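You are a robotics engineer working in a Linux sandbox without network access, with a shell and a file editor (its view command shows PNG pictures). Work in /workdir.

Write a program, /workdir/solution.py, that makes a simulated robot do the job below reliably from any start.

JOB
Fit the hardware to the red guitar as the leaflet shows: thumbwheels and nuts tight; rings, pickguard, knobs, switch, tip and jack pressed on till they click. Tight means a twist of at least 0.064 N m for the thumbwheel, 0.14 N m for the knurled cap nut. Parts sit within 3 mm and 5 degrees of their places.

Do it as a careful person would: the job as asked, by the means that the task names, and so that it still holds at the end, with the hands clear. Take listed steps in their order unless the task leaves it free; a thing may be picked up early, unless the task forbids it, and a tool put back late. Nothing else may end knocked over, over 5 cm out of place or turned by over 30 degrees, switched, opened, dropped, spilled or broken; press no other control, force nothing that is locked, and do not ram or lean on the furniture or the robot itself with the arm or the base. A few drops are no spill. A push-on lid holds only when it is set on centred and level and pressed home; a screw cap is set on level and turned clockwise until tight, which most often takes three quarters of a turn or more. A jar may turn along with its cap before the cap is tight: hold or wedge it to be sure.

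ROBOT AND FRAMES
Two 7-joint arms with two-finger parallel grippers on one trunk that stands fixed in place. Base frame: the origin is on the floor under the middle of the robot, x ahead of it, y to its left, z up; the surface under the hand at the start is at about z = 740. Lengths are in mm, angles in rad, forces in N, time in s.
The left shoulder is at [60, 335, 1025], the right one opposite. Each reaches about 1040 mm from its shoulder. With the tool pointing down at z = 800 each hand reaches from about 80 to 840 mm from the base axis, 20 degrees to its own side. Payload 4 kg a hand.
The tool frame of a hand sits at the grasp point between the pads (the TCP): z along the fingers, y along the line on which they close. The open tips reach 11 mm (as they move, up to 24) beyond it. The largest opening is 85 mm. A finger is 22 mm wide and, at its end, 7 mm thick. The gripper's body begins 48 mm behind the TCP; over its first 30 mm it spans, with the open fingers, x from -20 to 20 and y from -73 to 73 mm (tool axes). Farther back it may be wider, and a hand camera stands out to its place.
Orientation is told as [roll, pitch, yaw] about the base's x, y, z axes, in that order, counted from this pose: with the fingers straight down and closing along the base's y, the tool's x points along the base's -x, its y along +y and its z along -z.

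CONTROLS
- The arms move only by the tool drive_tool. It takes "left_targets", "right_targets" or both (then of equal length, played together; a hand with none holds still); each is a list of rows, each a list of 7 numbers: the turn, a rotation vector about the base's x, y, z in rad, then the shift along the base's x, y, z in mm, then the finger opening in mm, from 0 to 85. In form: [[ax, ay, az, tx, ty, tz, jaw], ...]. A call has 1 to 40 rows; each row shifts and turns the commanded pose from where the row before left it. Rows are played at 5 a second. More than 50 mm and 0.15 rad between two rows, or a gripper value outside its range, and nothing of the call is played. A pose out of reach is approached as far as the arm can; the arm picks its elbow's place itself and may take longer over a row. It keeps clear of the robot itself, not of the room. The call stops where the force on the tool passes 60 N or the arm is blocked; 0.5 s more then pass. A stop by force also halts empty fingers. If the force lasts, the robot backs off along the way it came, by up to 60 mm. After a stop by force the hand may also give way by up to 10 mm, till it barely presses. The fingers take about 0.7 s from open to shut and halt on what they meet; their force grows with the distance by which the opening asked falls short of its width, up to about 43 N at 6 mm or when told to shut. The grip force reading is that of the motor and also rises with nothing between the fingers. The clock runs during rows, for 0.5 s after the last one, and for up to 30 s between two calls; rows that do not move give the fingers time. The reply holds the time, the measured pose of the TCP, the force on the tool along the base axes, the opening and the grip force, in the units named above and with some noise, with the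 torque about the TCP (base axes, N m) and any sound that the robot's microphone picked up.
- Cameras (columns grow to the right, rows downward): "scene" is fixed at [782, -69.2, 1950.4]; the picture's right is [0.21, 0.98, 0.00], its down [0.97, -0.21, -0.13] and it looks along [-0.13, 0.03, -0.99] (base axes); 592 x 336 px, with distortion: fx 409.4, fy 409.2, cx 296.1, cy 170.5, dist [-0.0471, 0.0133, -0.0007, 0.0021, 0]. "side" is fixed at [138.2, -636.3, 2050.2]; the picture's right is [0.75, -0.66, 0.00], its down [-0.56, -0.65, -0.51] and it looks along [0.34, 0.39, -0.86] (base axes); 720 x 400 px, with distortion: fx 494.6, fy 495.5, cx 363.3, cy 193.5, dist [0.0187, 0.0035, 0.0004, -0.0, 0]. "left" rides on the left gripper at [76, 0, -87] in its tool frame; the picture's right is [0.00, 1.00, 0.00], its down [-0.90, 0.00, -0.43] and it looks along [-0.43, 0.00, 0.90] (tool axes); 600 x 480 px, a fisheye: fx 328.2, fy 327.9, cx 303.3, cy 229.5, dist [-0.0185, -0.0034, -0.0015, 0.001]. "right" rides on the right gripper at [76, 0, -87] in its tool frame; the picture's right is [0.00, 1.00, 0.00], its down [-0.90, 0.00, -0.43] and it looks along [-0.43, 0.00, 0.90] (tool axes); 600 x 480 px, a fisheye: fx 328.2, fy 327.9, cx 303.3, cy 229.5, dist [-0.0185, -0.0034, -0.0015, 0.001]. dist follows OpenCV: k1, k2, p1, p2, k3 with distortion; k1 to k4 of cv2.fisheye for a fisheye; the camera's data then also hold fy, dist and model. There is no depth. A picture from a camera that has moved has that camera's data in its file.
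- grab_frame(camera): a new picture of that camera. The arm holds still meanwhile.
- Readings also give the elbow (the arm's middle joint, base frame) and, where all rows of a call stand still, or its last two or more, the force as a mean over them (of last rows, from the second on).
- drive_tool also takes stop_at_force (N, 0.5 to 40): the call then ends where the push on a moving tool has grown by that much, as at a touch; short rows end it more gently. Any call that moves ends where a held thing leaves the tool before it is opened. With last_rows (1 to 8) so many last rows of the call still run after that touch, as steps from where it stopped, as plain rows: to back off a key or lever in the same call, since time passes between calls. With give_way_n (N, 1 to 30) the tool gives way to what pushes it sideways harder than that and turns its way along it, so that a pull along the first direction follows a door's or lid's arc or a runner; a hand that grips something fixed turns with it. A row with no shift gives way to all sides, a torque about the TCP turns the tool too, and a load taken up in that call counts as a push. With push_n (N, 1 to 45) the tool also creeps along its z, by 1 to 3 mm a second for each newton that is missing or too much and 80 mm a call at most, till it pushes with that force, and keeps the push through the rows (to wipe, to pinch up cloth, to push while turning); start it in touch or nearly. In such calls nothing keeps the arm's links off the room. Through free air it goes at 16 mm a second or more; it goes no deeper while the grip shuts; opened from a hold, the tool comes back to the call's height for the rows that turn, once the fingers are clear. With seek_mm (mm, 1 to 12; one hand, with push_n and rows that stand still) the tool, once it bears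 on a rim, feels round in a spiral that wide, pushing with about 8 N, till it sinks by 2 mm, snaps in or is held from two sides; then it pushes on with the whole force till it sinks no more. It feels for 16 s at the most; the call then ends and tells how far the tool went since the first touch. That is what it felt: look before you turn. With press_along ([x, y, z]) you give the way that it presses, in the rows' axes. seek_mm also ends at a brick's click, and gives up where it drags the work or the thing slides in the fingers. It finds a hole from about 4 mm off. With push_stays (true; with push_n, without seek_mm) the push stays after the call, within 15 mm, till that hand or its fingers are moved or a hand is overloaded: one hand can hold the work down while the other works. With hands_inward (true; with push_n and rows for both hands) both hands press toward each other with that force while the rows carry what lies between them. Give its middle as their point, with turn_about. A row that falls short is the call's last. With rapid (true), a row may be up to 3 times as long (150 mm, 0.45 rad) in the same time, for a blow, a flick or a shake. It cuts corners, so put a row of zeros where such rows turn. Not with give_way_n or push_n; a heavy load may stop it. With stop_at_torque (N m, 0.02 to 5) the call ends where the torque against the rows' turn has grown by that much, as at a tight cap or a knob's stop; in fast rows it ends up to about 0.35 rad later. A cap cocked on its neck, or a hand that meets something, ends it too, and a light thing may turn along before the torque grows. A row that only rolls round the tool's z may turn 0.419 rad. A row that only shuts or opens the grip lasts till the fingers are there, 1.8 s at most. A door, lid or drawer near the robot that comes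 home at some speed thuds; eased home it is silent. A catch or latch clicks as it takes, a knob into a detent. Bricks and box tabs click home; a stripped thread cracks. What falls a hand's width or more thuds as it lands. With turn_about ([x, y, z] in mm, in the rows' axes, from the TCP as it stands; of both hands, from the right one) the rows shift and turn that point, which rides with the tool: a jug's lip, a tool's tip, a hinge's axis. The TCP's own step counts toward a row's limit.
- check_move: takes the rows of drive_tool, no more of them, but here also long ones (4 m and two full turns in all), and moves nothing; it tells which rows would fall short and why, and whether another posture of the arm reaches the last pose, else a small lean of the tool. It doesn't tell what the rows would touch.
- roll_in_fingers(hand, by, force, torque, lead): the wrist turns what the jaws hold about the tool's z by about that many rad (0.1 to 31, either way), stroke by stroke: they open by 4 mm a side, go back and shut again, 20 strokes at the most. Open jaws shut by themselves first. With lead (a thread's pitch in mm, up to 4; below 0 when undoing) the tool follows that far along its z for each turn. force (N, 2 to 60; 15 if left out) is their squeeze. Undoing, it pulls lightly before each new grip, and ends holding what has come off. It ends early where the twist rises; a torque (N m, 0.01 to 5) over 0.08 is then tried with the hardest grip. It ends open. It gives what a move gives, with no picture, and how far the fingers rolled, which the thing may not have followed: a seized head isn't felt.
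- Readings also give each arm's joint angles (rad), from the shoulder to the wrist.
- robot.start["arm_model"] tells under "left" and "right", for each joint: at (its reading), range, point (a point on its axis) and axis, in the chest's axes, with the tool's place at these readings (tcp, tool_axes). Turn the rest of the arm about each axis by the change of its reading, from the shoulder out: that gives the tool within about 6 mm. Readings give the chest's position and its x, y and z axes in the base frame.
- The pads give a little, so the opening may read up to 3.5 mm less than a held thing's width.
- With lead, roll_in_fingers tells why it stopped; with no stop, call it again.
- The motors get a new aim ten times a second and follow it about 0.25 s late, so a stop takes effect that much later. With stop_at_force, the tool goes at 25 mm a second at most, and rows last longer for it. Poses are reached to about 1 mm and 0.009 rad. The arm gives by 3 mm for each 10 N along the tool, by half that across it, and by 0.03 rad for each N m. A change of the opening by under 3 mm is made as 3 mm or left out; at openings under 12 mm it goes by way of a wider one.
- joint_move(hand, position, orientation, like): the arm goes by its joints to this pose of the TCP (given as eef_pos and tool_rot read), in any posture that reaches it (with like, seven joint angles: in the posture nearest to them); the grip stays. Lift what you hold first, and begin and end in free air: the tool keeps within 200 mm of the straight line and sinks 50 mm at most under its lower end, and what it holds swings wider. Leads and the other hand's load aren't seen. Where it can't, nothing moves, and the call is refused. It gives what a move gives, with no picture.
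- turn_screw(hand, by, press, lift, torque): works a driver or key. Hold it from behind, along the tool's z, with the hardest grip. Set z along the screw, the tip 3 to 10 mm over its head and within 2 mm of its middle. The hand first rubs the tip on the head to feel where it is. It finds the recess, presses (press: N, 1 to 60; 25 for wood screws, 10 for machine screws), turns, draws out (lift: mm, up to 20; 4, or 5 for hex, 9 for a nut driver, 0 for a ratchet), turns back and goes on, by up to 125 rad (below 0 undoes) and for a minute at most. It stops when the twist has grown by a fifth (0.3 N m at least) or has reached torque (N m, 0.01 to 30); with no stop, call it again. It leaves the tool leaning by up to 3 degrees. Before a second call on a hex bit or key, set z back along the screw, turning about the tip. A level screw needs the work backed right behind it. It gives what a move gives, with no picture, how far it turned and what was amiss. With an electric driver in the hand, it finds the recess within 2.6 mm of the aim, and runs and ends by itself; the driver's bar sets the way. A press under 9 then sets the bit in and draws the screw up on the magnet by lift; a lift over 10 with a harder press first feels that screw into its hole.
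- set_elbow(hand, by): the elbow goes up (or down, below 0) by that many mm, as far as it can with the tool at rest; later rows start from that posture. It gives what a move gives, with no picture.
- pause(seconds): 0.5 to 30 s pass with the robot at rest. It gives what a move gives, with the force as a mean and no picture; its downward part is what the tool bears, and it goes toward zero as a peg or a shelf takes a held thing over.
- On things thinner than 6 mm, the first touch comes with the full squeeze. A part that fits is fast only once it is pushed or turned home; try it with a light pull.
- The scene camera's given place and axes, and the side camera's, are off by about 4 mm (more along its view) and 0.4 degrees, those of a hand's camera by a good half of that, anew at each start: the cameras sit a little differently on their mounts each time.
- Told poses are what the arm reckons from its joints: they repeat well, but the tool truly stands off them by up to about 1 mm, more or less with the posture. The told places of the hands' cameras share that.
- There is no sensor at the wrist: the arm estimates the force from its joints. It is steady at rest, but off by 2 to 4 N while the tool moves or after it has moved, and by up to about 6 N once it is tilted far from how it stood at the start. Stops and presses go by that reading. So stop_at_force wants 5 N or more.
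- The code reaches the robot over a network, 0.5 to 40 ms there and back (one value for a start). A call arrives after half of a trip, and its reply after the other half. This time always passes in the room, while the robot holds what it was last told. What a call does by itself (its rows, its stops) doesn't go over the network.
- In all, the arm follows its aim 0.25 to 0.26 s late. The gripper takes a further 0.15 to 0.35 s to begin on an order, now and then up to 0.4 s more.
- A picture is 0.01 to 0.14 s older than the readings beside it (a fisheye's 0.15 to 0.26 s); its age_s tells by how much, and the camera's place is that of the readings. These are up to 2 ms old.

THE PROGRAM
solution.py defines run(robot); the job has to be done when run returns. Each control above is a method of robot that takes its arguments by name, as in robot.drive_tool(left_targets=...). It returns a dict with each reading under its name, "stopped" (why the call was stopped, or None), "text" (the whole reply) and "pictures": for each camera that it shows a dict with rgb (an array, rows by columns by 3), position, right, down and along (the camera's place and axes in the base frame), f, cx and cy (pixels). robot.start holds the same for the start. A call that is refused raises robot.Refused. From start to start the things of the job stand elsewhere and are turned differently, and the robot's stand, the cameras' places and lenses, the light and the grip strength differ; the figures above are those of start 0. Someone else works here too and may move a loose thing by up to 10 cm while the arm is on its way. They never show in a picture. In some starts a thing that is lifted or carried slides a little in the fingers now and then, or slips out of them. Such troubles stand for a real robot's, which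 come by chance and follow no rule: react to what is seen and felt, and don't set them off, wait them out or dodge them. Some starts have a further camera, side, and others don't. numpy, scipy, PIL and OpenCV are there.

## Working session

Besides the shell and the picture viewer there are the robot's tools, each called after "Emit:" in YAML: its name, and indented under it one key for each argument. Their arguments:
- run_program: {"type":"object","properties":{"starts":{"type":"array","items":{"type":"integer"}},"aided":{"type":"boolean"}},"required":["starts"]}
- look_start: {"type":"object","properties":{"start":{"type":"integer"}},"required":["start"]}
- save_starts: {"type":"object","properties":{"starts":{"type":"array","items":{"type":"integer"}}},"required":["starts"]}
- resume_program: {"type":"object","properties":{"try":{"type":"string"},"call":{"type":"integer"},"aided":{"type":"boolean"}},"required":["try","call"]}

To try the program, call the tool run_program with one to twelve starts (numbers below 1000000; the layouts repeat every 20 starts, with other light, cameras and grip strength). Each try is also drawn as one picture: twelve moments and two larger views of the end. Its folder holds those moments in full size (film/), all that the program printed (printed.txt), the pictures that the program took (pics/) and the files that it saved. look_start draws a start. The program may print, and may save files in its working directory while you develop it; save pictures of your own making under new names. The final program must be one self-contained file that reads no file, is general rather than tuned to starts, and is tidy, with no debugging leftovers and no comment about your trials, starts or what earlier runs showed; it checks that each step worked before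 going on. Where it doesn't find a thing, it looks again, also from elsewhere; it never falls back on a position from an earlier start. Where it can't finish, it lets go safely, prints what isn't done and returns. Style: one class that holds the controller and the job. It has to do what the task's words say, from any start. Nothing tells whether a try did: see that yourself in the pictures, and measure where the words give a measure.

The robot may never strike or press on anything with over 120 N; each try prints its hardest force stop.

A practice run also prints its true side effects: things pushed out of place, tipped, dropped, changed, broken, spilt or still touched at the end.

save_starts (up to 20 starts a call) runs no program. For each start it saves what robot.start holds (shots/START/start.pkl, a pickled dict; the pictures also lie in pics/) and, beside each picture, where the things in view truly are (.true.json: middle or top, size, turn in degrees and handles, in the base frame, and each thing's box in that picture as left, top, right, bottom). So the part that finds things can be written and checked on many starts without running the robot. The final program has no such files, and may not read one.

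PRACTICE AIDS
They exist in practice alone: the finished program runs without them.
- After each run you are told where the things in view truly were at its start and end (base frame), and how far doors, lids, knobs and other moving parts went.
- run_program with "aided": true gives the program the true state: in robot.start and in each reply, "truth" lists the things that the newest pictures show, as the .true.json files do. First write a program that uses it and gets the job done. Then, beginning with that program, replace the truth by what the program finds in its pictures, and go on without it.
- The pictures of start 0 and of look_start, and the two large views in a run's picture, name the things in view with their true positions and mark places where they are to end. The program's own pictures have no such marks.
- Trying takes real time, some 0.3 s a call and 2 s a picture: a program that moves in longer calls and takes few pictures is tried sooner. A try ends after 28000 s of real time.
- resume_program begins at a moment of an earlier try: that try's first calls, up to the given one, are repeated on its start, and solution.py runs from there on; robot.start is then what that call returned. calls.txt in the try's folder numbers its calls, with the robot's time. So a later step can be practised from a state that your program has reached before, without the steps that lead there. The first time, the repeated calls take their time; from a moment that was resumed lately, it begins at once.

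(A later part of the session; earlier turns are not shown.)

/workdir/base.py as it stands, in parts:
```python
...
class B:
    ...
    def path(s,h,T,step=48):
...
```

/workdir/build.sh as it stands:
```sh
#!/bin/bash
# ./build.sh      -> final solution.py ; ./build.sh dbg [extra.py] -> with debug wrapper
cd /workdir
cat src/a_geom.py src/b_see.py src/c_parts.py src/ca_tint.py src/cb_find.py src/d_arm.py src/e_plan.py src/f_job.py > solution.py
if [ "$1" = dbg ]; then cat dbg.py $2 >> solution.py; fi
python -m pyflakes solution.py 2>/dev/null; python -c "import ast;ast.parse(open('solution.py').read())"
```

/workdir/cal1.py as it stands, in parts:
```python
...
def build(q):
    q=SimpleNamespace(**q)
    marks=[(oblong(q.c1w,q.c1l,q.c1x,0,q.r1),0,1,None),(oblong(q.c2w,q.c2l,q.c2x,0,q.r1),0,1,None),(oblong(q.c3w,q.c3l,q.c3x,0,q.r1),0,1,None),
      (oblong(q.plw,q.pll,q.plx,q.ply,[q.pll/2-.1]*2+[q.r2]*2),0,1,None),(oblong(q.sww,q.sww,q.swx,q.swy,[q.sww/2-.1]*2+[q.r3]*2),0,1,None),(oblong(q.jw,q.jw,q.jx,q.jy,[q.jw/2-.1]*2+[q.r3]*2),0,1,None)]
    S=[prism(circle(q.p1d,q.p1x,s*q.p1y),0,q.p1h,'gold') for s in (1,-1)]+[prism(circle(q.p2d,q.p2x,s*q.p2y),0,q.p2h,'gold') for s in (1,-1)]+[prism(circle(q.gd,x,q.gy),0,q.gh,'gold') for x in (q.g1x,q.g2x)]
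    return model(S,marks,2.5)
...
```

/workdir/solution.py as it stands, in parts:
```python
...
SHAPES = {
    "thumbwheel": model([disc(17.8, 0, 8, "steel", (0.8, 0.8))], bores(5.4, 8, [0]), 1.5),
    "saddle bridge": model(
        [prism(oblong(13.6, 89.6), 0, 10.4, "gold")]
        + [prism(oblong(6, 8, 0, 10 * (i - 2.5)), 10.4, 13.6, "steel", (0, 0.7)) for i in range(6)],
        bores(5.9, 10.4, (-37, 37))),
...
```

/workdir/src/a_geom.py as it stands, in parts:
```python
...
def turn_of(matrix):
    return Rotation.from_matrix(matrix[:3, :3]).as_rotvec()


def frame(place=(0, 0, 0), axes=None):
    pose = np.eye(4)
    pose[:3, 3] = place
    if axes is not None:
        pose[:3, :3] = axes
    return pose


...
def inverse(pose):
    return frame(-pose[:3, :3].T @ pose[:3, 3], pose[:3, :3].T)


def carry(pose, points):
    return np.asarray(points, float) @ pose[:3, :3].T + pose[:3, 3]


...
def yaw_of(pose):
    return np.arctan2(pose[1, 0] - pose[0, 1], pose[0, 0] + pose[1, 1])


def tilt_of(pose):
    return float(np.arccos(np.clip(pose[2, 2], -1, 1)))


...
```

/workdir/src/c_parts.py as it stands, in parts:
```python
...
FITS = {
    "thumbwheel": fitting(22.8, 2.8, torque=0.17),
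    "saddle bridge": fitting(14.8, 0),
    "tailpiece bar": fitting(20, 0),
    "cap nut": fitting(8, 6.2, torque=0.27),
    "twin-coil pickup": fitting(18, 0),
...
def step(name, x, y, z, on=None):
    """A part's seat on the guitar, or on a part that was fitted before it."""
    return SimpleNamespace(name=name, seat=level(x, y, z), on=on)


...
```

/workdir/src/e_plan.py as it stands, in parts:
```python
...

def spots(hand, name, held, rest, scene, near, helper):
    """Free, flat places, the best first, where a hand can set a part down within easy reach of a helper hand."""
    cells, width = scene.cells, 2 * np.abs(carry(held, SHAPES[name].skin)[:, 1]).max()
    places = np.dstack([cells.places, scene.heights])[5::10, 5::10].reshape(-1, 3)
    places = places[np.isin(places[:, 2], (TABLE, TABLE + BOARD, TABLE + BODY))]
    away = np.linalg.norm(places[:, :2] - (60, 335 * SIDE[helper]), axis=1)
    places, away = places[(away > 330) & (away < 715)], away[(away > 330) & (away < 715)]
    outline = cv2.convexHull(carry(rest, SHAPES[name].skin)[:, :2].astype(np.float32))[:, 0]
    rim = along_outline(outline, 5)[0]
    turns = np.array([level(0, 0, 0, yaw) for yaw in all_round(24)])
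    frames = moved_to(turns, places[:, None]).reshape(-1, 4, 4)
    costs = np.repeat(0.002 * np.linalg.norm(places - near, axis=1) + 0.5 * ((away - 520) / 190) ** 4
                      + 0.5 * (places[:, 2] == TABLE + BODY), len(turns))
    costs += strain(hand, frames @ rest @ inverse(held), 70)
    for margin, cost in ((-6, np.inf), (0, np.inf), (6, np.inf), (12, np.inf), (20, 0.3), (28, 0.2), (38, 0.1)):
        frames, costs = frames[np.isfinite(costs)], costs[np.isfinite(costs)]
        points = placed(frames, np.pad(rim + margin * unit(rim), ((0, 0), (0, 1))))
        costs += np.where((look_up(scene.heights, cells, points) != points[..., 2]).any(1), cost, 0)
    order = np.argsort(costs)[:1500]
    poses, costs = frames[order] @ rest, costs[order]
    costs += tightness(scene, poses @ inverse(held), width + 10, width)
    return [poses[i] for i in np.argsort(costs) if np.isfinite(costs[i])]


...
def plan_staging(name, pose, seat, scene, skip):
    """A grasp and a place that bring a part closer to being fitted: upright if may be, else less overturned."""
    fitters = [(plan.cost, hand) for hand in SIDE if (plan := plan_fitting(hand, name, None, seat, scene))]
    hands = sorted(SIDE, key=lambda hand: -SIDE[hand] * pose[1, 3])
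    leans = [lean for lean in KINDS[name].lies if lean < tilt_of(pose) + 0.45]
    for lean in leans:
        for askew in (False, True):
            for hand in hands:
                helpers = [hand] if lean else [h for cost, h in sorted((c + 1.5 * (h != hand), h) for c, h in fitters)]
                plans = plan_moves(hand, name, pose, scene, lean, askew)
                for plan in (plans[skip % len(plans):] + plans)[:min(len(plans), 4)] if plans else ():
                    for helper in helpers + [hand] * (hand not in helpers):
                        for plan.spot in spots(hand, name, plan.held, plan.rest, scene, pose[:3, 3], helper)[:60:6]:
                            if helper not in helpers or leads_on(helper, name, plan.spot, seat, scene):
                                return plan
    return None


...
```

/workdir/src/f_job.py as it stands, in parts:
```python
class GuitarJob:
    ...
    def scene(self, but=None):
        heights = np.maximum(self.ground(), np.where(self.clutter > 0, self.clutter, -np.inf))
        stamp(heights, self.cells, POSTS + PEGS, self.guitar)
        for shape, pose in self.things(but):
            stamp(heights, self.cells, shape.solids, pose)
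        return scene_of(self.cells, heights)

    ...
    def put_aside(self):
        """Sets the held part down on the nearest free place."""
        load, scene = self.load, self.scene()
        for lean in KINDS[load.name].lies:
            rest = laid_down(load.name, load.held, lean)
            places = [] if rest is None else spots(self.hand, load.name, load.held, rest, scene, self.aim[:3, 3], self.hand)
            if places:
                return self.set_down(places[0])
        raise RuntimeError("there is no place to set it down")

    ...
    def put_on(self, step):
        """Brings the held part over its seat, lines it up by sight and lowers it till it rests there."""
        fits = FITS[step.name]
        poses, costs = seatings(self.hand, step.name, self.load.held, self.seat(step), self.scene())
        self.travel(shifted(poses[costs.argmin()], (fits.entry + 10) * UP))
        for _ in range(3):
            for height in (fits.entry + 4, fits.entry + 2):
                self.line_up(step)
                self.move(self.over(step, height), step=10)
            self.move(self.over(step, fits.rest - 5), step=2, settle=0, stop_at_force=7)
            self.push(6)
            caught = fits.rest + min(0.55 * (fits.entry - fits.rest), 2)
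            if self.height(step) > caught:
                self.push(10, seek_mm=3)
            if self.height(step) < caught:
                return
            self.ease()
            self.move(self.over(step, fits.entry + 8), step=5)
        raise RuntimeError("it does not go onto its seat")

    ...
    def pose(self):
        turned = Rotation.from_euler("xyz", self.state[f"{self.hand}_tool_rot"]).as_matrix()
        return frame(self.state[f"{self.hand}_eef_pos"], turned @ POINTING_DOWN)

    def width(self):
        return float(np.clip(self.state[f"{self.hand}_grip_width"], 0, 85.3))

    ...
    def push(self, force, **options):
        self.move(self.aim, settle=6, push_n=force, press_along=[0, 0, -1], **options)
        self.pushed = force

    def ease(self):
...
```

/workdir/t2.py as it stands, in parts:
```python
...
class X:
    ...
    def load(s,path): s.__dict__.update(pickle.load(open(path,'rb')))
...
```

```bash
cd /workdir && python - <<'EOF'
p='/workdir/src/e_plan.py'; s=open(p).read()
s=s.replace("def spots(hand, name, held, rest, scene, near, helper):","def spots(hand, name, hold, held, rest, scene, near, helper):")
s=s.replace("    cells, width = scene.cells, 2 * np.abs(carry(held, SHAPES[name].skin)[:, 1]).max()\n","    cells, width = scene.cells, hold.width\n")
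s=s.replace("spots(hand, name, plan.held,","spots(hand, name, plan.hold, plan.held,")
open(p,'w').write(s)
p='/workdir/src/f_job.py'; s=open(p).read()
s=s.replace("spots(self.hand, load.name, load.held,","spots(self.hand, load.name, load.hold, load.held,")
open(p,'w').write(s)
EOF
python p1.py 2>&1 | sed 's/ fit . p-0 c0\.[0-9]//g' | cut -c1-520
```

```text
20 4s tailpar [t3 r p-45>-45 c2.7 z748] | caput [t0 r p-23>-23 c0.9 z748] | slimup fit l p-11 c0.9 | twin-up fit l p-11 c1.0 | pickung fit l p-11 c1.3 | pickgrd [t9 l p-15>-21 c0.9 z748] | switcch [t0 r p0>0 c0.4 z740] fit l p-11 c1.0 | switcip [t90 r p45>-45 c2.0 z740] fit l p-11 c1.3
21 2s coverup fit l p11 c1.1 | twin-up [t10 l p23>33 c1.0 z740] | pickgrd [t13 l p-7>-1 c0.6 z740] | switcip [t90 r p30>-60 c2.1 z748]
22 3s tailpar fit r p-11 c1.1 | coverup [t8 l p8>-1 c0.4 z740] | contrte [t2 l p-22>-21 c1.5 z748] | jackck fit r p-11 c1.1 | switcch [t0 r p0>-0 c0.4 z748] fit l p-11 c0.8 | switcip [t90 r p30>-60 c2.0 z740]
23 5s saddlge [t4 r p-0>-0 c1.1 z740] | caput [t0 r p-15>-15 c0.8 z748] | caput [t27 r p-15>12 c1.1 z740] | coverup [t17 l p-8>-8 c1.2 z748] | pickung [t5 l p7>3 c1.6 z740] | pickgrd [t11 l p-7>-14 c1.0 z748] | jackck [t0 r p-30>-30 c0.7 z748] | switcch [t0 r p-0>-0 c0.4 z740] | switcip [t90 r p-7>-8 c0.3 z748] [t90 r p30>-60 c2.2 z740]
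24 5s tailpar [t0 r p-0>1 c2.4 z740] | coverup [t16 l p-0>1 c1.0 z740] | twin-up [t7 l p8>1 c0.4 z740] | pickung [t0 l p-30>-30 c2.7 z748] | pickgrd [t9 l p-0>-5 c0.4 z748] | controb fit r p-11 c0.9 | switcch [t0 r p-0>0 c0.4 z740] | switcip [t90 r p30>-60 c3.6 z740]
25 3s pickung [t0 l p-15>-15 c2.0 z748] | contrte fit l p11 c1.4 | switcch [t0 r p-7>-8 c0.5 z740] | switcip [t90 r p-23>-23 c0.7 z748] [t90 r p30>-60 c2.4 z740]
26 2s saddlge [t9 r p-7>2 c1.1 z740] | pickung [t0 l p-30>-30 c3.2 z748] | switcch fit r p-11 c1.2 | switcip [t90 r p-30>-30 c1.6 z748] [t90 r p30>-60 c2.1 z740]
27 5s thumbel [t0 r p0>-0 c0.9 z748] | saddlge [t10 r p-15>-24 c1.8 z740] | tailpar [t3 r p-7>-7 c1.3 z740] | caput [t90 r p30>-60 c1.6 z741] | coverup [t8 l p0>5 c0.6 z740] | pickgrd [t0 l p-45>-45 c1.9 z748] | controb fit r p-11 c1.2 | switcch [t0 r p-7>-8 c0.4 z748] | switcip [t90 r p30>-60 c3.2 z740]
28 1s switcch fit r p-11 c1.0 | switcip [t90 r p-0>-0 c0.0 z740] [t90 r p30>-60 c2.1 z740] fit r p-11 c1.3
29 4s thumbel [t50 r p-0>-50 c1.9 z740] | coverup fit r p-11 c1.2 | pickgrd fit l p11 c1.2 | switcch [t127 r p8>-54 c1.4 z748] [t67 r p30>-37 c0.8 z748] fit r p-11 c1.0 | switcip [t90 r p0>-0 c0.0 z748] [t90 r p30>-60 c2.2 z748] fit r p-11 c1.3
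30 3s slimup [t90 l p7>7 c1.9 z748] [t90 l p30>-60 c2.5 z748] | pickgrd [t11 l p-7>-14 c0.9 z748] | switcch [t0 r p-22>-23 c0.6 z748] | switcip [t90 r p30>-60 c2.0 z748]
31 2s saddlge fit r p11 c0.8 | pickung [t7 l p8>2 c1.4 z740] | pickgrd fit l p-11 c0.9 | switcch fit r p-11 c0.9 | switcip [t90 r p30>-60 c2.0 z748] fit r p-11 c1.3
32 2s coverup [t7 l p7>1 c0.4 z740] | pickgrd [t9 l p0>-5 c0.6 z748] | switcch fit r p-11 c0.9 | switcip [t90 r p0>-0 c0.0 z748] [t90 r p30>-60 c2.0 z748] fit r p-11 c1.2
33 1s slimup fit l p11 c1.0 | switcip [t115 r p30>5 c0.6 z740] [t90 r p30>-60 c2.0 z740] fit r p-11 c1.2
34 4s saddlge [t4 r p0>0 c1.0 z748] | tailpar [t4 r p0>-0 c1.0 z748] | caput [t0 r p-15>-15 c0.8 z748] | slimup [t0 l p-38>-37 c2.1 z748] | twin-up fit l p-11 c0.9 | pickung fit l p-11 c1.2 | switcch [t0 r p-30>-30 c0.7 z748] fit l p-11 c0.9 | switcip [t90 r p-8>-7 c2.9 z740] [t90 r p30>-60 c2.5 z740] fit l p-11 c1.3
35 1s pickgrd [t12 l p-0>7 c0.6 z748] | jack:MISSING | switcch fit r p-11 c0.9 | switcip [t90 r p30>-60 c3.7 z748] fit r p-11 c1.2
36 4s saddlge [t5 r p-0>5 c1.2 z741] | pickung [t8 l p8>-0 c1.5 z748] | contrte [t2 l p0>0 c0.1 z748] fit l p11 c1.2 | switcch [t0 r p-0>0 c0.4 z748] | switcip [t90 r p-15>-15 c0.7 z748] [t90 r p30>-60 c2.3 z748]
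37 4s saddlge [t4 r p7>8 c1.4 z740] | coverup [t20 l p15>-5 c1.1 z740] | slimup fit l p11 c1.0 | pickgrd [t11 l p-8>-1 c0.5 z748] | contrte [t5 l p7>3 c0.0 z740] | switcch [t0 r p0>0 c0.4 z748] | switcip [t90 r p30>-60 c2.0 z748]
38 4s thumbel [t0 r p-22>-23 c1.4 z748] | tailpar [t3 r p-0>0 c1.1 z748] | caput [t0 r p-23>-22 c0.8 z748] | pickung [t5 l p-8>-3 c1.5 z740] | pickgrd [t0 l p-30>-30 c0.8 z748] | controb [t0 r p-30>-30 c1.0 z748] | switcch [t0 r p-15>-15 c0.5 z740] fit l p-11 c0.9 | switcip [t90 r p30>-60 c2.1 z740] fit l p-11 c1.2
39 1s twin-up [t16 l p15>31 c1.6 z740] | switcip [t90 r p30>-60 c2.7 z748] fit r p-11 c1.3
```

```bash
cd /workdir && cat > dbg.py <<'EOF'


# ---- development wrapper (not part of the final program) ----
import pickle, time, os, json, traceback
cv2.setNumThreads(1)
class Proxy:
    def __init__(s, robot): s.r = robot; s.start = robot.start; s.Refused = robot.Refused; s.n = 0
    def __getattr__(s, k):
        def f(**a):
            try: r = getattr(s.r, k)(**a)
            except s.Refused as e: LOG('REFUSED', k, str(e)[:200]); raise
            s.n += 1
            if r.get('heard'): LOG('   heard', r['heard'])
            if r.get('stopped') and 'as much as was asked' not in r['stopped']: LOG('   stopped', r['stopped'][:200])
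            if k == 'roll_in_fingers': LOG('   rolled', r.get('fingers rolled'), r.get('strokes'), 'by', round(a['by'], 1), (inverse(JOB.guitar) @ frame(r[JOB.hand + '_eef_pos']))[:3, 3], r[JOB.hand + '_contact_force'])
            ex = {q: v for q, v in r.items() if not q.startswith(('left', 'right', 'chest', 'stopped', 'fingers r', 'strokes')) and q not in ('text', 'pictures', 'truth', 'clock', 'heard') and v is not None}
            if ex: LOG('   extra', str(ex)[:260])
            return r
        return f
def fmt(x):
    if isinstance(x, (float, np.floating)): return '%.2f' % x
    if isinstance(x, np.ndarray): return '[' + ' '.join('%.1f' % v for v in x.ravel()) + ']'
    return str(x)
def LOG(*a):
    with open('dbg.txt', 'a') as f: f.write('%d %.0f ' % (JOB.robot.n, JOB.state.get('clock') or 0) + ' '.join(map(fmt, a)) + '\n')
def desc(t): return '%s %s y%.0f t%.0f s%.2f' % (t.name, fmt(carry(t.pose, SHAPES[t.name].middle)), np.degrees(yaw_of(t.pose)), np.degrees(tilt_of(t.pose)), t.sure)
_print = print
def print(*a):
    LOG('PRINT', *a)
    if 'is fitted' not in str(a[0]) or str(a[0]).startswith('19'): _print(*a)
class Dbg(GuitarJob):
    views = []
    def look(s):
        v = super().look(); s.views.append(dict(n=s.robot.n, hand=s.hand, pose=v.pose, tool=v.tool, jaw=s.width(), guitar=s.guitar, load=s.load and (s.load.name, s.load.held))); return v
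    def snap(s):
        d = {k: v for k, v in vars(s).items() if k not in ('robot', 'state', 'cells', 'table', 'free', 'clutter')}
        pickle.dump(d, open('state%d.pkl' % s.robot.n, 'wb')); pickle.dump(s.views, open('views.pkl', 'wb'))
    def survey(s):
        if os.path.exists('/workdir/resume.json') and not s.robot.start.get('clock') == 0:
            r = json.load(open('/workdir/resume.json'))
            vars(s).update(pickle.load(open(r['dir'] + '/static.pkl', 'rb'))); vars(s).update(pickle.load(open(r['dir'] + '/state%d.pkl' % r['call'], 'rb'))); s.robot.n = r['call']
            s.skip = len(s.fitted)
        else:
            super().survey(); s.skip = 0
            LOG('guitar', s.guitar[:3, 3], np.degrees(yaw_of(s.guitar)), 'cpu', time.process_time())
            for t in s.loose: LOG('  ', desc(t))
        pickle.dump({k: getattr(s, k) for k in ('cells', 'table', 'free', 'clutter')}, open('static.pkl', 'wb'))
    def install(s, step):
        if s.skip: s.skip -= 1; return
        LOG('== STEP', len(s.fitted) + 1, step.name, 'cpu', time.process_time()); s.snap(); super().install(step)
    def inspect(s, t):
        r = super().inspect(t); LOG(' inspect', desc(t), '->', r and desc(r), r and np.array(r.terms) * 10); return r
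    def search(s, name, n):
        LOG(' search', name, n, s.last_seen); old = list(s.loose); super().search(name, n)
        for t in s.loose:
            if not any(t is o for o in old): LOG('   new', desc(t))
    def pick_up(s, t, p):
        g = t.pose @ p.grasp; LOG(' pick', p.hand, 'pitch', np.degrees(np.arctan2(-g[2, 0], -g[2, 2])), 'cost', p.cost, 'open', p.opening, 'to', p.spot[:3, 3] if hasattr(p, 'spot') else 'seat')
        super().pick_up(t, p); LOG('   width', s.load.width, 'held', s.load.held[:3, 3])
    def sight_load(s, v):
        r = super().sight_load(v); d = inverse(s.load.gripped); LOG('   load slid', *r, (s.load.held - s.load.gripped)[:3, 3], np.degrees(turn_of(s.load.held @ d))); s.views[-1]['load'] = (s.load.name, s.load.held); return r
    def sight_guitar(s, v, o):
        g = s.guitar; r = super().sight_guitar(v, o); p = carry(inverse(g), o[0][1][:3, 3]); LOG('   guitar', r, carry(s.guitar, p) - carry(g, p)); s.views[-1]['guitar'] = s.guitar; return r
    def push(s, f, **o):
        super().push(f, **o); LOG('   push', f, o or '', s.load and (inverse(s.guitar) @ s.pose() @ s.load.held)[:3, 3], s.state[s.hand + '_contact_force'])
    def confirm(s, step):
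        try: super().confirm(step)
        finally: LOG('   confirm', *getattr(s, 'report', ()))
    def set_down(s, p):
        super().set_down(p); LOG('   set down', desc(s.loose[-1]))
def run(robot):
    global JOB
    JOB = Dbg(Proxy(robot))
    try: JOB.run()
    except Exception: LOG(traceback.format_exc()); _print(traceback.format_exc()[-600:])
    finally: JOB.snap(); LOG('END cpu', time.process_time())
EOF
python - <<'EOF'
p='/workdir/src/f_job.py'; s=open(p).read()
s=s.replace("        fits = FITS[step.name]\n        name, pose, grasp = step.name, self.pose() @ self.load.held, inverse(self.load.held)\n        self.pending = SimpleNamespace(name=name, pose=pose,","        fits = FITS[step.name]\n        self.pending = SimpleNamespace(name=step.name, pose=self.pose() @ self.load.held,")
s=s.replace("        self.pushed = force\n","")
s=s.replace("        fits = FITS[step.name]\n        poses, costs = seatings","        fits, self.clicked = FITS[step.name], False\n        poses, costs = seatings")
open(p,'w').write(s)
EOF
./build.sh dbg
```

```text
(no output)
```

Emit:
run_program:
  starts: [33,20]

```text
start 33: the program ran to its end; ended at 1733 s after 660 calls; force stops 0; side effects: none; picture: runs/021_start33/film.png
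truly, at the start (base frame, mm): painted guitar middle [448.0, 54.0, 773.0], turned -94.0 degrees; covered pickup middle [410.0, 488.0, 763.0], turned -176.0 degrees; twin-coil pickup middle [360.0, 602.0, 755.0], turned -92.0 degrees; slim pickup middle [329.0, 348.0, 763.0], turned 127.0 degrees; control plate middle [511.0, 318.0, 764.0], turned 0.0 degrees; saddle bridge middle [415.0, -223.0, 755.0], turned -108.0 degrees; tailpiece bar middle [683.0, -282.0, 748.0], turned -62.0 degrees; pickup ring middle [527.0, 583.0, 744.0], turned 106.0 degrees; pickup ring middle [454.0, 392.0, 752.0], turned -90.0 degrees; control knob middle [439.0, -285.0, 756.0], turned -90.0 degrees; control knob middle [380.0, -450.0, 748.0], turned 31.0 degrees; control knob middle [489.0, -227.0, 756.0], turned -90.0 degrees; pickguard middle [724.0, 374.0, 746.0], turned -155.0 degrees; thumbwheel middle [473.0, -450.0, 744.0], turned 76.0 degrees; knurled cap nut middle [551.0, -296.0, 755.0], turned -90.0 degrees; thumbwheel middle [320.0, -242.0, 752.0], turned 129.0 degrees
truly, at the end (base frame, mm): painted guitar middle [447.0, 53.0, 773.0], turned -94.0 degrees; covered pickup middle [453.0, 140.0, 781.0], turned -94.0 degrees; twin-coil pickup middle [446.0, 30.0, 781.0], turned -93.0 degrees; slim pickup middle [450.0, 84.0, 781.0], turned 86.0 degrees; control plate middle [330.0, -31.0, 787.0], turned -94.0 degrees; saddle bridge middle [444.0, -19.0, 799.0], turned -94.0 degrees; tailpiece bar middle [440.0, -65.0, 792.0], turned -94.0 degrees; pickup ring middle [453.0, 140.0, 788.0], turned 87.0 degrees; pickup ring middle [446.0, 30.0, 788.0], turned -93.0 degrees; control knob middle [330.0, -31.0, 801.0], turned -74.0 degrees; control knob middle [334.0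, 19.0, 801.0], turned 115.0 degrees; control knob middle [327.0, -81.0, 801.0], turned -92.0 degrees; pickguard middle [367.0, 129.0, 790.0], turned -93.0 degrees; thumbwheel middle [406.0, -18.0, 788.0], turned 111.0 degrees; knurled cap nut middle [481.0, -68.0, 803.0], turned -87.0 degrees; thumbwheel middle [480.0, -22.0, 788.0], turned 161.0 degrees
19 of 19: the switch tip is fitted

start 20: the program ran to its end; ended at 4916 s after 1983 calls; force stops 0; side effects: none; picture: runs/021_start20/film.png
truly, at the start (base frame, mm): painted guitar middle [676.0, -52.0, 773.0], turned -89.0 degrees; covered pickup middle [501.0, 391.0, 763.0], turned 115.0 degrees; twin-coil pickup middle [653.0, 370.0, 763.0], turned -128.0 degrees; slim pickup middle [534.0, 260.0, 763.0], turned -54.0 degrees; control plate middle [711.0, 218.0, 764.0], turned 0.0 degrees; saddle bridge middle [556.0, -325.0, 755.0], turned -90.0 degrees; tailpiece bar middle [875.0, -352.0, 748.0], turned -148.0 degrees; pickup ring middle [693.0, 498.0, 744.0], turned -87.0 degrees; pickup ring middle [654.0, 292.0, 752.0], turned -90.0 degrees; control knob middle [639.0, -385.0, 756.0], turned -90.0 degrees; control knob middle [743.0, -406.0, 756.0], turned -174.0 degrees; control knob middle [522.0, -551.0, 748.0], turned 158.0 degrees; pickguard middle [813.0, 311.0, 752.0], turned -166.0 degrees; thumbwheel middle [558.0, -366.0, 752.0], turned 158.0 degrees; knurled cap nut middle [803.0, -448.0, 755.0], turned -134.0 degrees; thumbwheel middle [580.0, -430.0, 752.0], turned -153.0 degrees
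truly, at the end (base frame, mm): painted guitar middle [676.0, -53.0, 773.0], turned -89.0 degrees; covered pickup middle [501.0, 391.0, 763.0], turned 115.0 degrees; twin-coil pickup middle [653.0, 370.0, 763.0], turned -128.0 degrees; slim pickup middle [534.0, 260.0, 763.0], turned -54.0 degrees; control plate middle [711.0, 218.0, 764.0], turned 0.0 degrees; saddle bridge middle [678.0, -126.0, 799.0], turned -88.0 degrees; tailpiece bar middle [679.0, -172.0, 792.0], turned -89.0 degrees; pickup ring middle [693.0, 498.0, 744.0], turned -87.0 degrees; pickup ring middle [654.0, 292.0, 752.0], turned -90.0 degrees; control knob middle [639.0, -385.0, 756.0], turned -90.0 degrees; control knob middle [743.0, -406.0, 756.0], turned -174.0 degrees; control knob middle [522.0, -551.0, 748.0], turned 158.0 degrees; pickguard middle [813.0, 311.0, 752.0], turned -166.0 degrees; thumbwheel middle [640.0, -127.0, 788.0], turned 171.0 degrees; knurled cap nut middle [637.0, -173.0, 803.0], turned -59.0 degrees; thumbwheel middle [714.0, -126.0, 788.0], turned -131.0 degrees
The cap nut: it did not come tight
The cap nut: it was not found
The cap nut: it was not found
The cap nut: it was not found
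The cap nut: it was not found
The cap nut: it was not found
The cap nut: it was not found
The cap nut: it was not found
The cap nut: it was not found
The cap nut: it was not found
The cap nut: it was not found
The cap nut: it was not found
The cap nut: it was not found
The cap nut: it was not found
The cap nut: it was not found
Not done (the cap nut could not be fitted): cap nut, covered pickup, slim pickup, twin-coil pickup, pickup ring, pickup ring, pickguard, control plate, control knob, control knob, control knob, jack, switch, switch tip
```

```bash
cd /workdir; cut -c1-170 runs/021_start33/dbg.txt | sed -n '21,400p' | awk '/STEP (1|5|7|10|13|14|18|19) /{p=1} /STEP (2|6|8|11|15) /{p=0} p' | head -150
```

```text
39 48 == STEP 1 thumbwheel cpu 13.07
43 65    extra {'taken': ''}
47 72    extra {'taken': ''}
47 72  inspect thumbwheel [319.7 -242.0 751.2] y1 t1 s0.63 -> thumbwheel [320.6 -241.7 752.0] y2 t0 s0.43 [5.4 6.7 7.8 9.1 -5.8]
47 72  pick left pitch -0.00 cost 0.03 open 31.80 to seat
53 88    extra {'taken': ''}
57 95    width 17.70 held [0.1 0.0 26.6]
61 99    extra {'taken': ''}
61 99    load slid 0.21 0.60 [-0.2 -0.1 0.0] [0.0 0.5 -0.0]
61 99    guitar 0.77 [0.1 0.3 0.1]
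63 100    extra {'taken': ''}
63 100    load slid 0.22 0.58 [-0.1 -0.2 0.0] [0.0 0.4 -0.0]
63 100    guitar 0.79 [0.1 -0.0 -0.2]
66 107    push 6  [70.0 37.3 3.2] [-0.8, 1.0, 5.5]
68 108    rolled 15.88 6 by 22.60 [70.7 37.5 27.6] [2.4, -1.2, 0.4]
70 171    stopped the twist at the wrist rose to the torque asked for
70 171    rolled 2.50 3 by 6.70 [70.1 37.0 26.7] [2.2, -1.8, 1.6]
72 198    stopped the twist at the wrist rose to the torque asked for
72 198    rolled 0.04 2 by 5.00 [70.0 37.2 26.8] [0.9, 0.2, 1.6]
75 213    extra {'taken': ''}
75 213    guitar 0.84 [0.1 -0.1 0.3]
75 213    confirm 0.59 [-0.0 -0.1 -0.2] 0.00
75 213 PRINT 1 of 19: the thumbwheel is fitted
163 437 == STEP 5 cap nut cpu 17.06
166 441    extra {'taken': ''}
170 448    extra {'taken': ''}
170 448  inspect cap nut [550.7 -296.6 755.6] y-1 t2 s0.48 -> cap nut [551.9 -296.1 755.0] y-3 t0 s0.35 [5.5 7.9 8.1 -10.0 0.8]
170 448  pick right pitch -0.00 cost 0.00 open 34.80 to seat
174 452    extra {'taken': ''}
178 459    width 20.70 held [0.1 0.0 31.3]
182 463    extra {'taken': ''}
182 463    load slid 0.64 0.53 [-0.6 0.3 -0.0] [0.1 -0.2 -0.0]
182 463    guitar 0.57 [-0.5 -0.2 -0.4]
184 464    extra {'taken': ''}
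184 464    load slid 0.57 0.49 [-0.5 0.2 -0.1] [0.2 -0.1 0.0]
184 464    guitar 0.56 [0.2 -0.0 -0.2]
187 469    push 6  [116.5 40.9 18.5] [-1.7, -2.0, 6.1]
189 470    rolled 16.58 6 by 25.00 [116.3 40.4 45.3] [0.6, 0.3, -2.0]
191 534    rolled 15.71 6 by 25.00 [116.5 41.1 43.9] [-0.3, -0.2, -0.2]
193 607    stopped the twist at the wrist rose to the torque asked for
193 607    rolled 5.93 5 by 11.70 [116.3 40.7 44.0] [-0.3, 1.1, -0.7]
195 656    stopped the twist at the wrist rose to the torque asked for
195 656    rolled 0.04 2 by 5.70 [116.1 41.1 43.3] [-0.4, -0.8, -1.3]
198 672    extra {'taken': ''}
198 672    guitar 0.57 [-0.3 -0.7 0.3]
198 672    confirm 0.53 [0.5 -0.1 -0.2] 0.00
198 672 PRINT 5 of 19: the cap nut is fitted
239 1067 == STEP 7 covered pickup cpu 19.17
242 1075    extra {'taken': ''}
244 1081    extra {'taken': ''}
244 1081  inspect covered pickup [409.0 488.2 763.2] y4 t1 s0.55 -> covered pickup [409.9 487.9 763.1] y3 t0 s0.30 [3.6 7.3 7.7 8.9 6.2]
244 1081  pick left pitch -0.00 cost 0.03 open 51.60 to seat
246 1087    extra {'taken': ''}
250 1093    width 38.10 held [0.2 -0.0 43.7]
254 1098    extra {'taken': ''}
254 1098    load slid 0.19 0.61 [0.1 -0.1 -0.1] [0.2 0.4 -0.3]
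254 1098    guitar 0.60 [-0.5 -0.8 -0.2]
256 1099    extra {'taken': ''}
256 1099    load slid 0.14 0.61 [0.1 -0.1 -0.1] [0.1 0.4 -0.4]
256 1099    guitar 0.61 [-0.1 -0.1 -0.0]
259 1106    push 6  [-89.8 0.1 -17.6] [1.4, -1.3, 5.0]
264 1111    extra {'taken': ''}
264 1111    guitar 0.60 [-0.1 -0.1 -0.1]
264 1111    confirm 0.71 [-0.2 0.2 -0.3] 0.00
264 1111 PRINT 7 of 19: the covered pickup is fitted
315 1188 == STEP 10 pickup ring cpu 22.00
318 1194    extra {'taken': ''}
320 1200    extra {'taken': ''}
320 1200  inspect pickup ring [526.2 582.3 743.9] y106 t0 s0.74 -> pickup ring [526.5 582.0 743.8] y106 t0 s0.47 [6.0 8.1 7.5 6.2 -1.2]
320 1200  pick left pitch -0.00 cost 0.30 open 61 to seat
323 1204    extra {'taken': ''}
327 1212    width 46.80 held [0.7 0.0 23.1]
331 1216    extra {'taken': ''}
331 1216    load slid 0.41 0.65 [-0.3 -0.1 0.2] [0.5 0.3 0.2]
331 1216    guitar 0.62 [-0.1 -0.6 0.2]
333 1217    extra {'taken': ''}
333 1217    load slid 0.42 0.67 [-0.4 -0.1 0.1] [0.4 0.1 0.2]
333 1217    guitar 0.62 [0.0 0.2 -0.1]
336 1223    push 6  [-89.9 -0.0 1.0] [0.3, 0.2, 4.6]
337 1225    push 14  [-89.9 0.1 0.8] [-2.3, 1.6, 15.1]
338 1225    heard snap
338 1227    push 20  [-90.1 -0.2 -0.4] [-3.0, 2.3, 19.2]
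343 1233    extra {'taken': ''}
343 1233    guitar 0.60 [0.2 -0.1 -0.6]
343 1233    confirm 0.87 [0.2 0.1 0.5] 0.01
343 1233 PRINT 10 of 19: the pickup ring is fitted
402 1322 == STEP 13 control plate cpu 24.85
404 1325    extra {'taken': ''}
406 1330    extra {'taken': ''}
406 1330  inspect control plate [510.1 318.1 764.1] y0 t1 s0.37 -> control plate [510.6 318.0 764.3] y-0 t0 s0.29 [5.4 8.5 6.3 -10.0 -4.7]
406 1330  pick left pitch 0.00 cost 0.00 open 45.60 to seat
408 1334    extra {'taken': ''}
412 1341    width 32.10 held [-0.7 -0.0 36.1]
416 1346    extra {'taken': ''}
416 1346    load slid 0.95 0.61 [0.2 -0.5 -0.8] [1.2 -0.7 -0.0]
416 1346    guitar 0.57 [0.2 0.5 0.7]
418 1347    extra {'taken': ''}
418 1347    load slid 1.05 0.61 [0.3 -0.4 -0.9] [1.0 -0.6 0.0]
418 1347    guitar 0.55 [0.0 0.0 0.2]
421 1353    push 6  [88.1 -111.3 -12.1] [0.1, -1.4, 4.5]
426 1359    extra {'taken': ''}
426 1359    guitar 0.55 [0.1 0.2 -0.2]
426 1359    confirm 0.68 [0.4 -0.4 1.0] 0.01
426 1359 PRINT 13 of 19: the control plate is fitted
426 1359 == STEP 14 control knob cpu 26.30
431 1372    extra {'taken': ''}
435 1380    extra {'taken': ''}
435 1380  inspect control knob [380.5 -450.1 748.5] y-0 t2 s0.62 -> control knob [380.4 -449.6 748.6] y2 t0 s0.56 [7.3 5.6 9.2 8.3 3.1]
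435 1380  pick right pitch 0.00 cost 0.15 open 35.60 to seat
439 1383    extra {'taken': ''}
443 1391    width 21.90 held [0.1 -0.0 28.6]
447 1396    extra {'taken': ''}
447 1396    load slid 0.13 0.77 [-0.1 -0.0 -0.1] [0.2 -0.5 0.0]
447 1396    guitar 0.57 [-0.1 -0.2 0.6]
449 1397    extra {'taken': ''}
449 1397    load slid 0.12 0.73 [-0.0 -0.0 -0.1] [0.2 -0.4 0.0]
449 1397    guitar 0.58 [0.4 0.2 0.2]
452 1402    push 6  [37.9 -111.3 8.4] [-0.4, -2.2, 6.3]
453 1404    push 14  [37.8 -111.3 8.2] [-1.8, -4.2, 15.0]
454 1404    heard snap
454 1406    push 20  [37.7 -111.3 7.4] [-3.2, -5.3, 18.6]
459 1413    extra {'taken': ''}
459 1413    guitar 0.56 [-0.1 -0.3 -0.1]
459 1413    confirm 0.72 [-0.5 -0.1 0.2] 0.00
459 1413 PRINT 14 of 19: the control knob is fitted
554 1549 == STEP 18 switch cpu 30.32
557 1554    extra {'taken': ''}
559 1560    extra {'taken': ''}
559 1560  inspect switch [582.0 -214.2 767.7] y-1 t1 s0.43 -> switch [582.8 -213.8 767.5] y-1 t0 s0.42 [7.0 7.5 8.1 -10.0 -4.1]
559 1560  pick right pitch 0.00 cost 0.40 open 29.60 to seat
561 1563    extra {'taken': ''}
```

View /workdir/runs/021_start33/film.png

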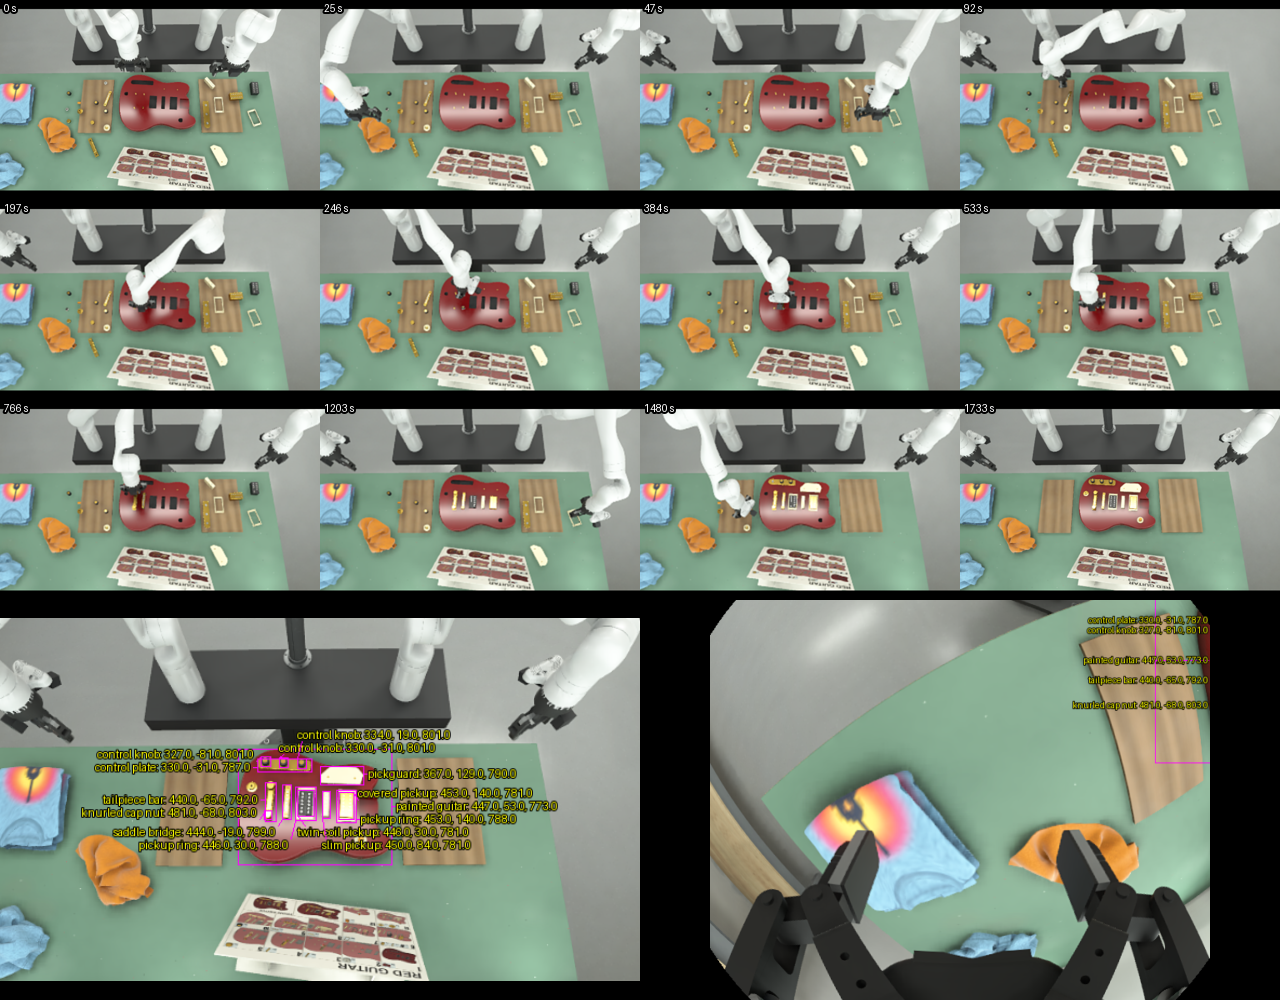

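```bash
cd /workdir && sed -i "s/'heard') and v is not None/'heard', 'taken') and v is not None/" dbg.py; grep -v "'taken'" runs/021_start33/dbg.txt | cut -c1-170 | awk '/STEP 19/{p=1} p' ; echo; grep -v "'taken'" runs/021_start20/dbg.txt | cut -c1-170 | awk '/STEP 4/{p=1} p' | head -90
```

```text
581 1591 == STEP 19 switch tip cpu 31.44
589 1604  inspect switch tip [436.4 -383.9 747.4] y74 t64 s0.27 -> switch tip [437.1 -384.0 746.8] y112 t65 s0.21 [6.4 7.5 7.2 -10.0 -30.6]
589 1604  pick right pitch 45.00 cost 2.12 open 26.60 to [477.0 -439.2 740.0]
597 1618    width 12.00 held [2.1 0.0 31.0]
601 1623    load slid 4.23 0.68 [1.4 0.2 2.8] [-0.1 -7.7 -0.0]
604 1629    set down switch tip [478.0 -434.6 746.5] y105 t0 s1.00
613 1645  inspect switch tip [478.0 -434.6 746.5] y105 t0 s1.00 -> switch tip [479.6 -416.2 746.3] y-98 t90 s0.29 [6.1 7.4 8.5 -10.0 -12.6]
613 1645  pick right pitch 45.00 cost 2.03 open 26.60 to [477.0 -419.2 740.0]
621 1660    width 12.00 held [-3.9 0.0 30.8]
625 1667    load slid 0.10 0.46 [-0.1 -0.0 -0.1] [-0.0 0.1 -0.0]
628 1673    set down switch tip [477.8 -420.1 750.0] y90 t0 s1.00
637 1689  inspect switch tip [477.8 -420.1 750.0] y90 t0 s1.00 -> switch tip [477.9 -419.8 750.0] y85 t0 s0.40 [6.7 6.9 9.2 -10.0 -11.7]
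637 1689  pick right pitch -11.46 cost 1.16 open 26.60 to seat
645 1700    width 11.70 held [-1.5 0.0 32.0]
649 1705    load slid 0.33 0.71 [-0.1 -0.3 0.1] [0.1 -1.1 0.0]
649 1705    guitar 0.72 [-0.3 0.8 0.1]
651 1707    load slid 0.43 0.74 [0.0 -0.4 0.1] [0.2 -0.7 0.0]
651 1707    guitar 0.69 [0.3 0.3 0.5]
654 1712    push 6  [-129.6 92.1 16.8] [-1.9, -3.3, 4.8]
655 1712    heard snap
655 1712    stopped stopped in row 7 (right hand): it sank and bears again, or is held from two sides; the commanded pose is now the measured one
655 1712    extra {'the right tool went since the first touch': [0.4, 0.6, -5.6]}
655 1720    push 10 {'seek_mm': 3} [-130.0 92.3 11.2] [-0.3, -1.0, 1.1]
659 1726    guitar 0.78 [0.2 -0.6 -0.2]
659 1726    confirm 0.40 [-0.3 0.4 -0.1] 0.00
659 1726 PRINT 19 of 19: the switch tip is fitted
660 1733 END cpu 34.74

134 394 == STEP 4 tailpiece bar cpu 15.63
141 404  inspect tailpiece bar [875.5 -353.0 748.7] y32 t2 s0.67 -> tailpiece bar [875.1 -352.5 748.2] y32 t0 s0.63 [7.5 8.4 6.7 9.3 -12.3]
141 404  pick right pitch -45.00 cost 2.60 open 32.80 to [587.2 -386.2 748.0]
149 415    width 18.80 held [-10.7 0.0 24.7]
153 422    load slid 0.12 0.57 [-0.0 0.1 -0.1] [0.2 -0.2 -0.2]
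156 428    set down tailpiece bar [588.4 -387.9 756.3] y165 t0 s1.00
162 441  inspect tailpiece bar [588.4 -387.9 756.3] y165 t0 s1.00 -> tailpiece bar [588.3 -387.2 756.3] y166 t0 s0.47 [5.7 8.2 6.6 8.6 4.3]
162 441  pick right pitch -0.00 cost 0.05 open 32.80 to seat
169 451    width 19.20 held [0.1 0.0 27.3]
173 456    load slid 0.16 0.54 [0.1 0.0 0.0] [-0.1 -0.2 -0.3]
173 456    guitar 0.71 [0.1 0.0 0.1]
175 457    load slid 0.17 0.55 [0.1 -0.0 0.0] [-0.2 -0.2 -0.2]
175 457    guitar 0.71 [0.2 0.2 -0.1]
178 464    push 6  [115.4 0.5 -0.1] [-2.8, -0.6, 5.5]
183 470    guitar 0.69 [-0.1 -0.3 -0.1]
183 470    confirm 0.55 [0.6 -0.7 0.3] 0.00
183 470 PRINT 4 of 19: the tailpiece bar is fitted
183 470 == STEP 5 cap nut cpu 17.34
191 482  inspect cap nut [661.5 -446.0 754.4] y-2 t2 s0.44 -> cap nut [660.8 -446.4 755.0] y-2 t0 s0.35 [5.6 7.7 8.1 -10.0 1.4]
191 482  pick right pitch 0.00 cost 0.22 open 34.80 to seat
199 494    width 20.80 held [0.7 0.0 31.6]
203 498    load slid 0.15 0.51 [-0.1 -0.1 0.0] [-0.1 -0.1 0.0]
203 498    guitar 0.67 [-0.2 0.0 -0.3]
205 499    load slid 0.50 0.45 [0.2 -0.4 0.1] [-0.1 -0.1 0.0]
205 499    guitar 0.70 [0.0 0.2 0.1]
208 504    push 6  [115.9 40.8 18.3] [-1.2, -1.4, 5.4]
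210 505    rolled 15.53 6 by 25.00 [116.9 40.1 47.6] [1.3, -1.4, 0.7]
212 569    rolled 15.71 6 by 25.00 [116.5 40.8 45.7] [-0.2, -1.3, -0.2]
214 640    stopped the twist at the wrist rose to the torque asked for
214 640    rolled 6.49 6 by 12.70 [116.2 40.9 43.3] [0.4, -1.1, -0.7]
216 700    stopped the twist at the wrist rose to the torque asked for
216 700    rolled 2.76 4 by 6.20 [116.5 41.1 43.7] [0.5, -0.8, -0.5]
218 730    rolled 4.99 5 by 5.00 [117.0 40.9 43.5] [-0.3, -1.3, 0.1]
220 766    stopped the twist at the wrist rose to the torque asked for
220 766    rolled 2.50 5 by 5.00 [116.6 41.1 43.8] [0.5, -0.3, 0.2]
222 807    stopped the twist at the wrist rose to the torque asked for
222 807    rolled 0.04 2 by 5.00 [116.1 40.6 43.7] [0.1, -1.3, -0.7]
225 821    guitar 0.60 [0.1 -0.1 0.6]
225 821    confirm 0.48 [0.4 -0.3 -0.2] 0.00
225 821 PRINT 5 of 19: the cap nut is fitted
225 821 == STEP 6 cap nut cpu 18.53
232 836  inspect cap nut [803.5 -448.4 754.9] y-2 t1 s0.42 -> cap nut [802.7 -448.6 755.0] y-2 t0 s0.39 [6.9 8.2 7.2 -10.0 -8.6]
232 836  pick right pitch -22.50 cost 0.85 open 34.80 to [687.2 -426.2 748.0]
240 848    width 20.80 held [-8.6 0.0 24.8]
244 852    load slid 2.11 0.55 [-1.2 -0.4 1.7] [-0.2 -2.4 -0.1]
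247 858    set down cap nut [686.9 -425.6 755.0] y45 t0 s1.00
256 873  inspect cap nut [686.9 -425.6 755.0] y45 t0 s1.00 -> cap nut [687.0 -425.6 755.0] y48 t0 s0.38 [5.8 7.8 8.4 -10.0 -2.2]
256 873  pick right pitch -0.00 cost 0.04 open 34.80 to seat
264 885    width 20.80 held [-0.2 0.0 31.0]
268 889    load slid 0.31 0.59 [0.2 0.2 0.1] [0.1 -0.1 -0.0]
268 889    guitar 0.56 [0.3 -0.3 -0.7]
270 890    load slid 0.30 0.55 [0.3 0.1 0.1] [0.0 -0.0 0.0]
270 890    guitar 0.55 [-0.2 -0.1 -0.1]
273 895    push 6  [116.1 -40.9 18.3] [-0.7, -2.7, 5.7]
275 896    rolled 16.58 6 by 25.00 [116.0 -41.2 47.2] [-0.2, -1.2, 0.1]
277 960    rolled 15.71 6 by 25.00 [115.3 -41.0 46.2] [-0.1, -1.3, -0.1]
279 1032    stopped the twist at the wrist rose to the torque asked for
279 1032    rolled 6.28 6 by 11.70 [115.7 -41.2 43.2] [0.6, 0.7, -1.1]
281 1092    stopped it turns too hard, or the strokes slip, at about 0.26 N m
281 1092    rolled 2.76 4 by 5.40 [115.7 -41.1 43.2] [0.7, -0.6, -0.5]
283 1124    stopped the twist at the wrist rose to the torque asked for
283 1124    rolled 2.63 5 by 5.00 [115.8 -41.9 43.8] [0.9, -1.3, 0.1]
285 1162    stopped the twist at the wrist rose to the torque asked for
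285 1162    rolled 4.10 6 by 5.00 [116.3 -41.6 43.1] [0.4, -1.2, -0.7]
287 1211    stopped the twist at the wrist rose to the torque asked for
287 1211    rolled 1.76 4 by 5.00 [115.9 -42.5 43.7] [-0.6, -0.7, 0.7]
289 1239    rolled 4.99 5 by 5.00 [116.6 -41.4 42.6] [1.1, -0.5, -0.4]
291 1277 PRINT The cap nut: it did not come tight
297 1287  inspect cap nut [638.0 -173.8 808.8] y102 t0 s1.00 -> None None
297 1287  search cap nut 0 [638.0 -173.8 808.8]
303 1298    new twin-coil pickup [677.3 -80.0 793.5] y-99 t87 s0.12
303 1298  search cap nut 1 None
333 1353  search cap nut 2 None
363 1416    new pickguard [813.9 311.1 751.7] y-167 t9 s0.74
363 1416    new control knob [742.6 -406.8 756.3] y1 t1 s0.62
363 1416    new switch tip [705.4 -369.5 753.4] y-11 t90 s0.35
363 1416    new pickup ring [693.3 498.3 743.2] y93 t2 s0.67
363 1416    new twin-coil pickup [677.3 -81.0 801.8] y92 t96 s0.26
363 1416    new control plate [711.9 218.4 764.3] y-0 t1 s0.27
363 1416    new switch [647.2 -526.0 759.1] y-1 t1 s0.49
363 1416    new control knob [638.7 -385.5 757.6] y1 t1 s0.59
363 1416    new twin-coil pickup [653.2 370.2 763.0] y51 t1 s0.61
363 1416    new pickup ring [654.5 292.4 751.7] y90 t0 s0.58
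363 1416    new jack [581.9 -547.5 753.6] y4 t1 s0.80
363 1416    new control knob [521.6 -551.0 748.7] y-2 t1 s0.65
363 1416    new slim pickup [534.3 261.5 758.6] y-54 t93 s0.18
363 1416    new covered pickup [501.3 391.7 762.9] y115 t1 s0.31
363 1416  search cap nut 3 None
394 1482    new pickguard [813.3 311.0 752.4] y-166 t9 s0.75
394 1482    new control knob [743.0 -406.9 757.5] y5 t1 s0.57
```

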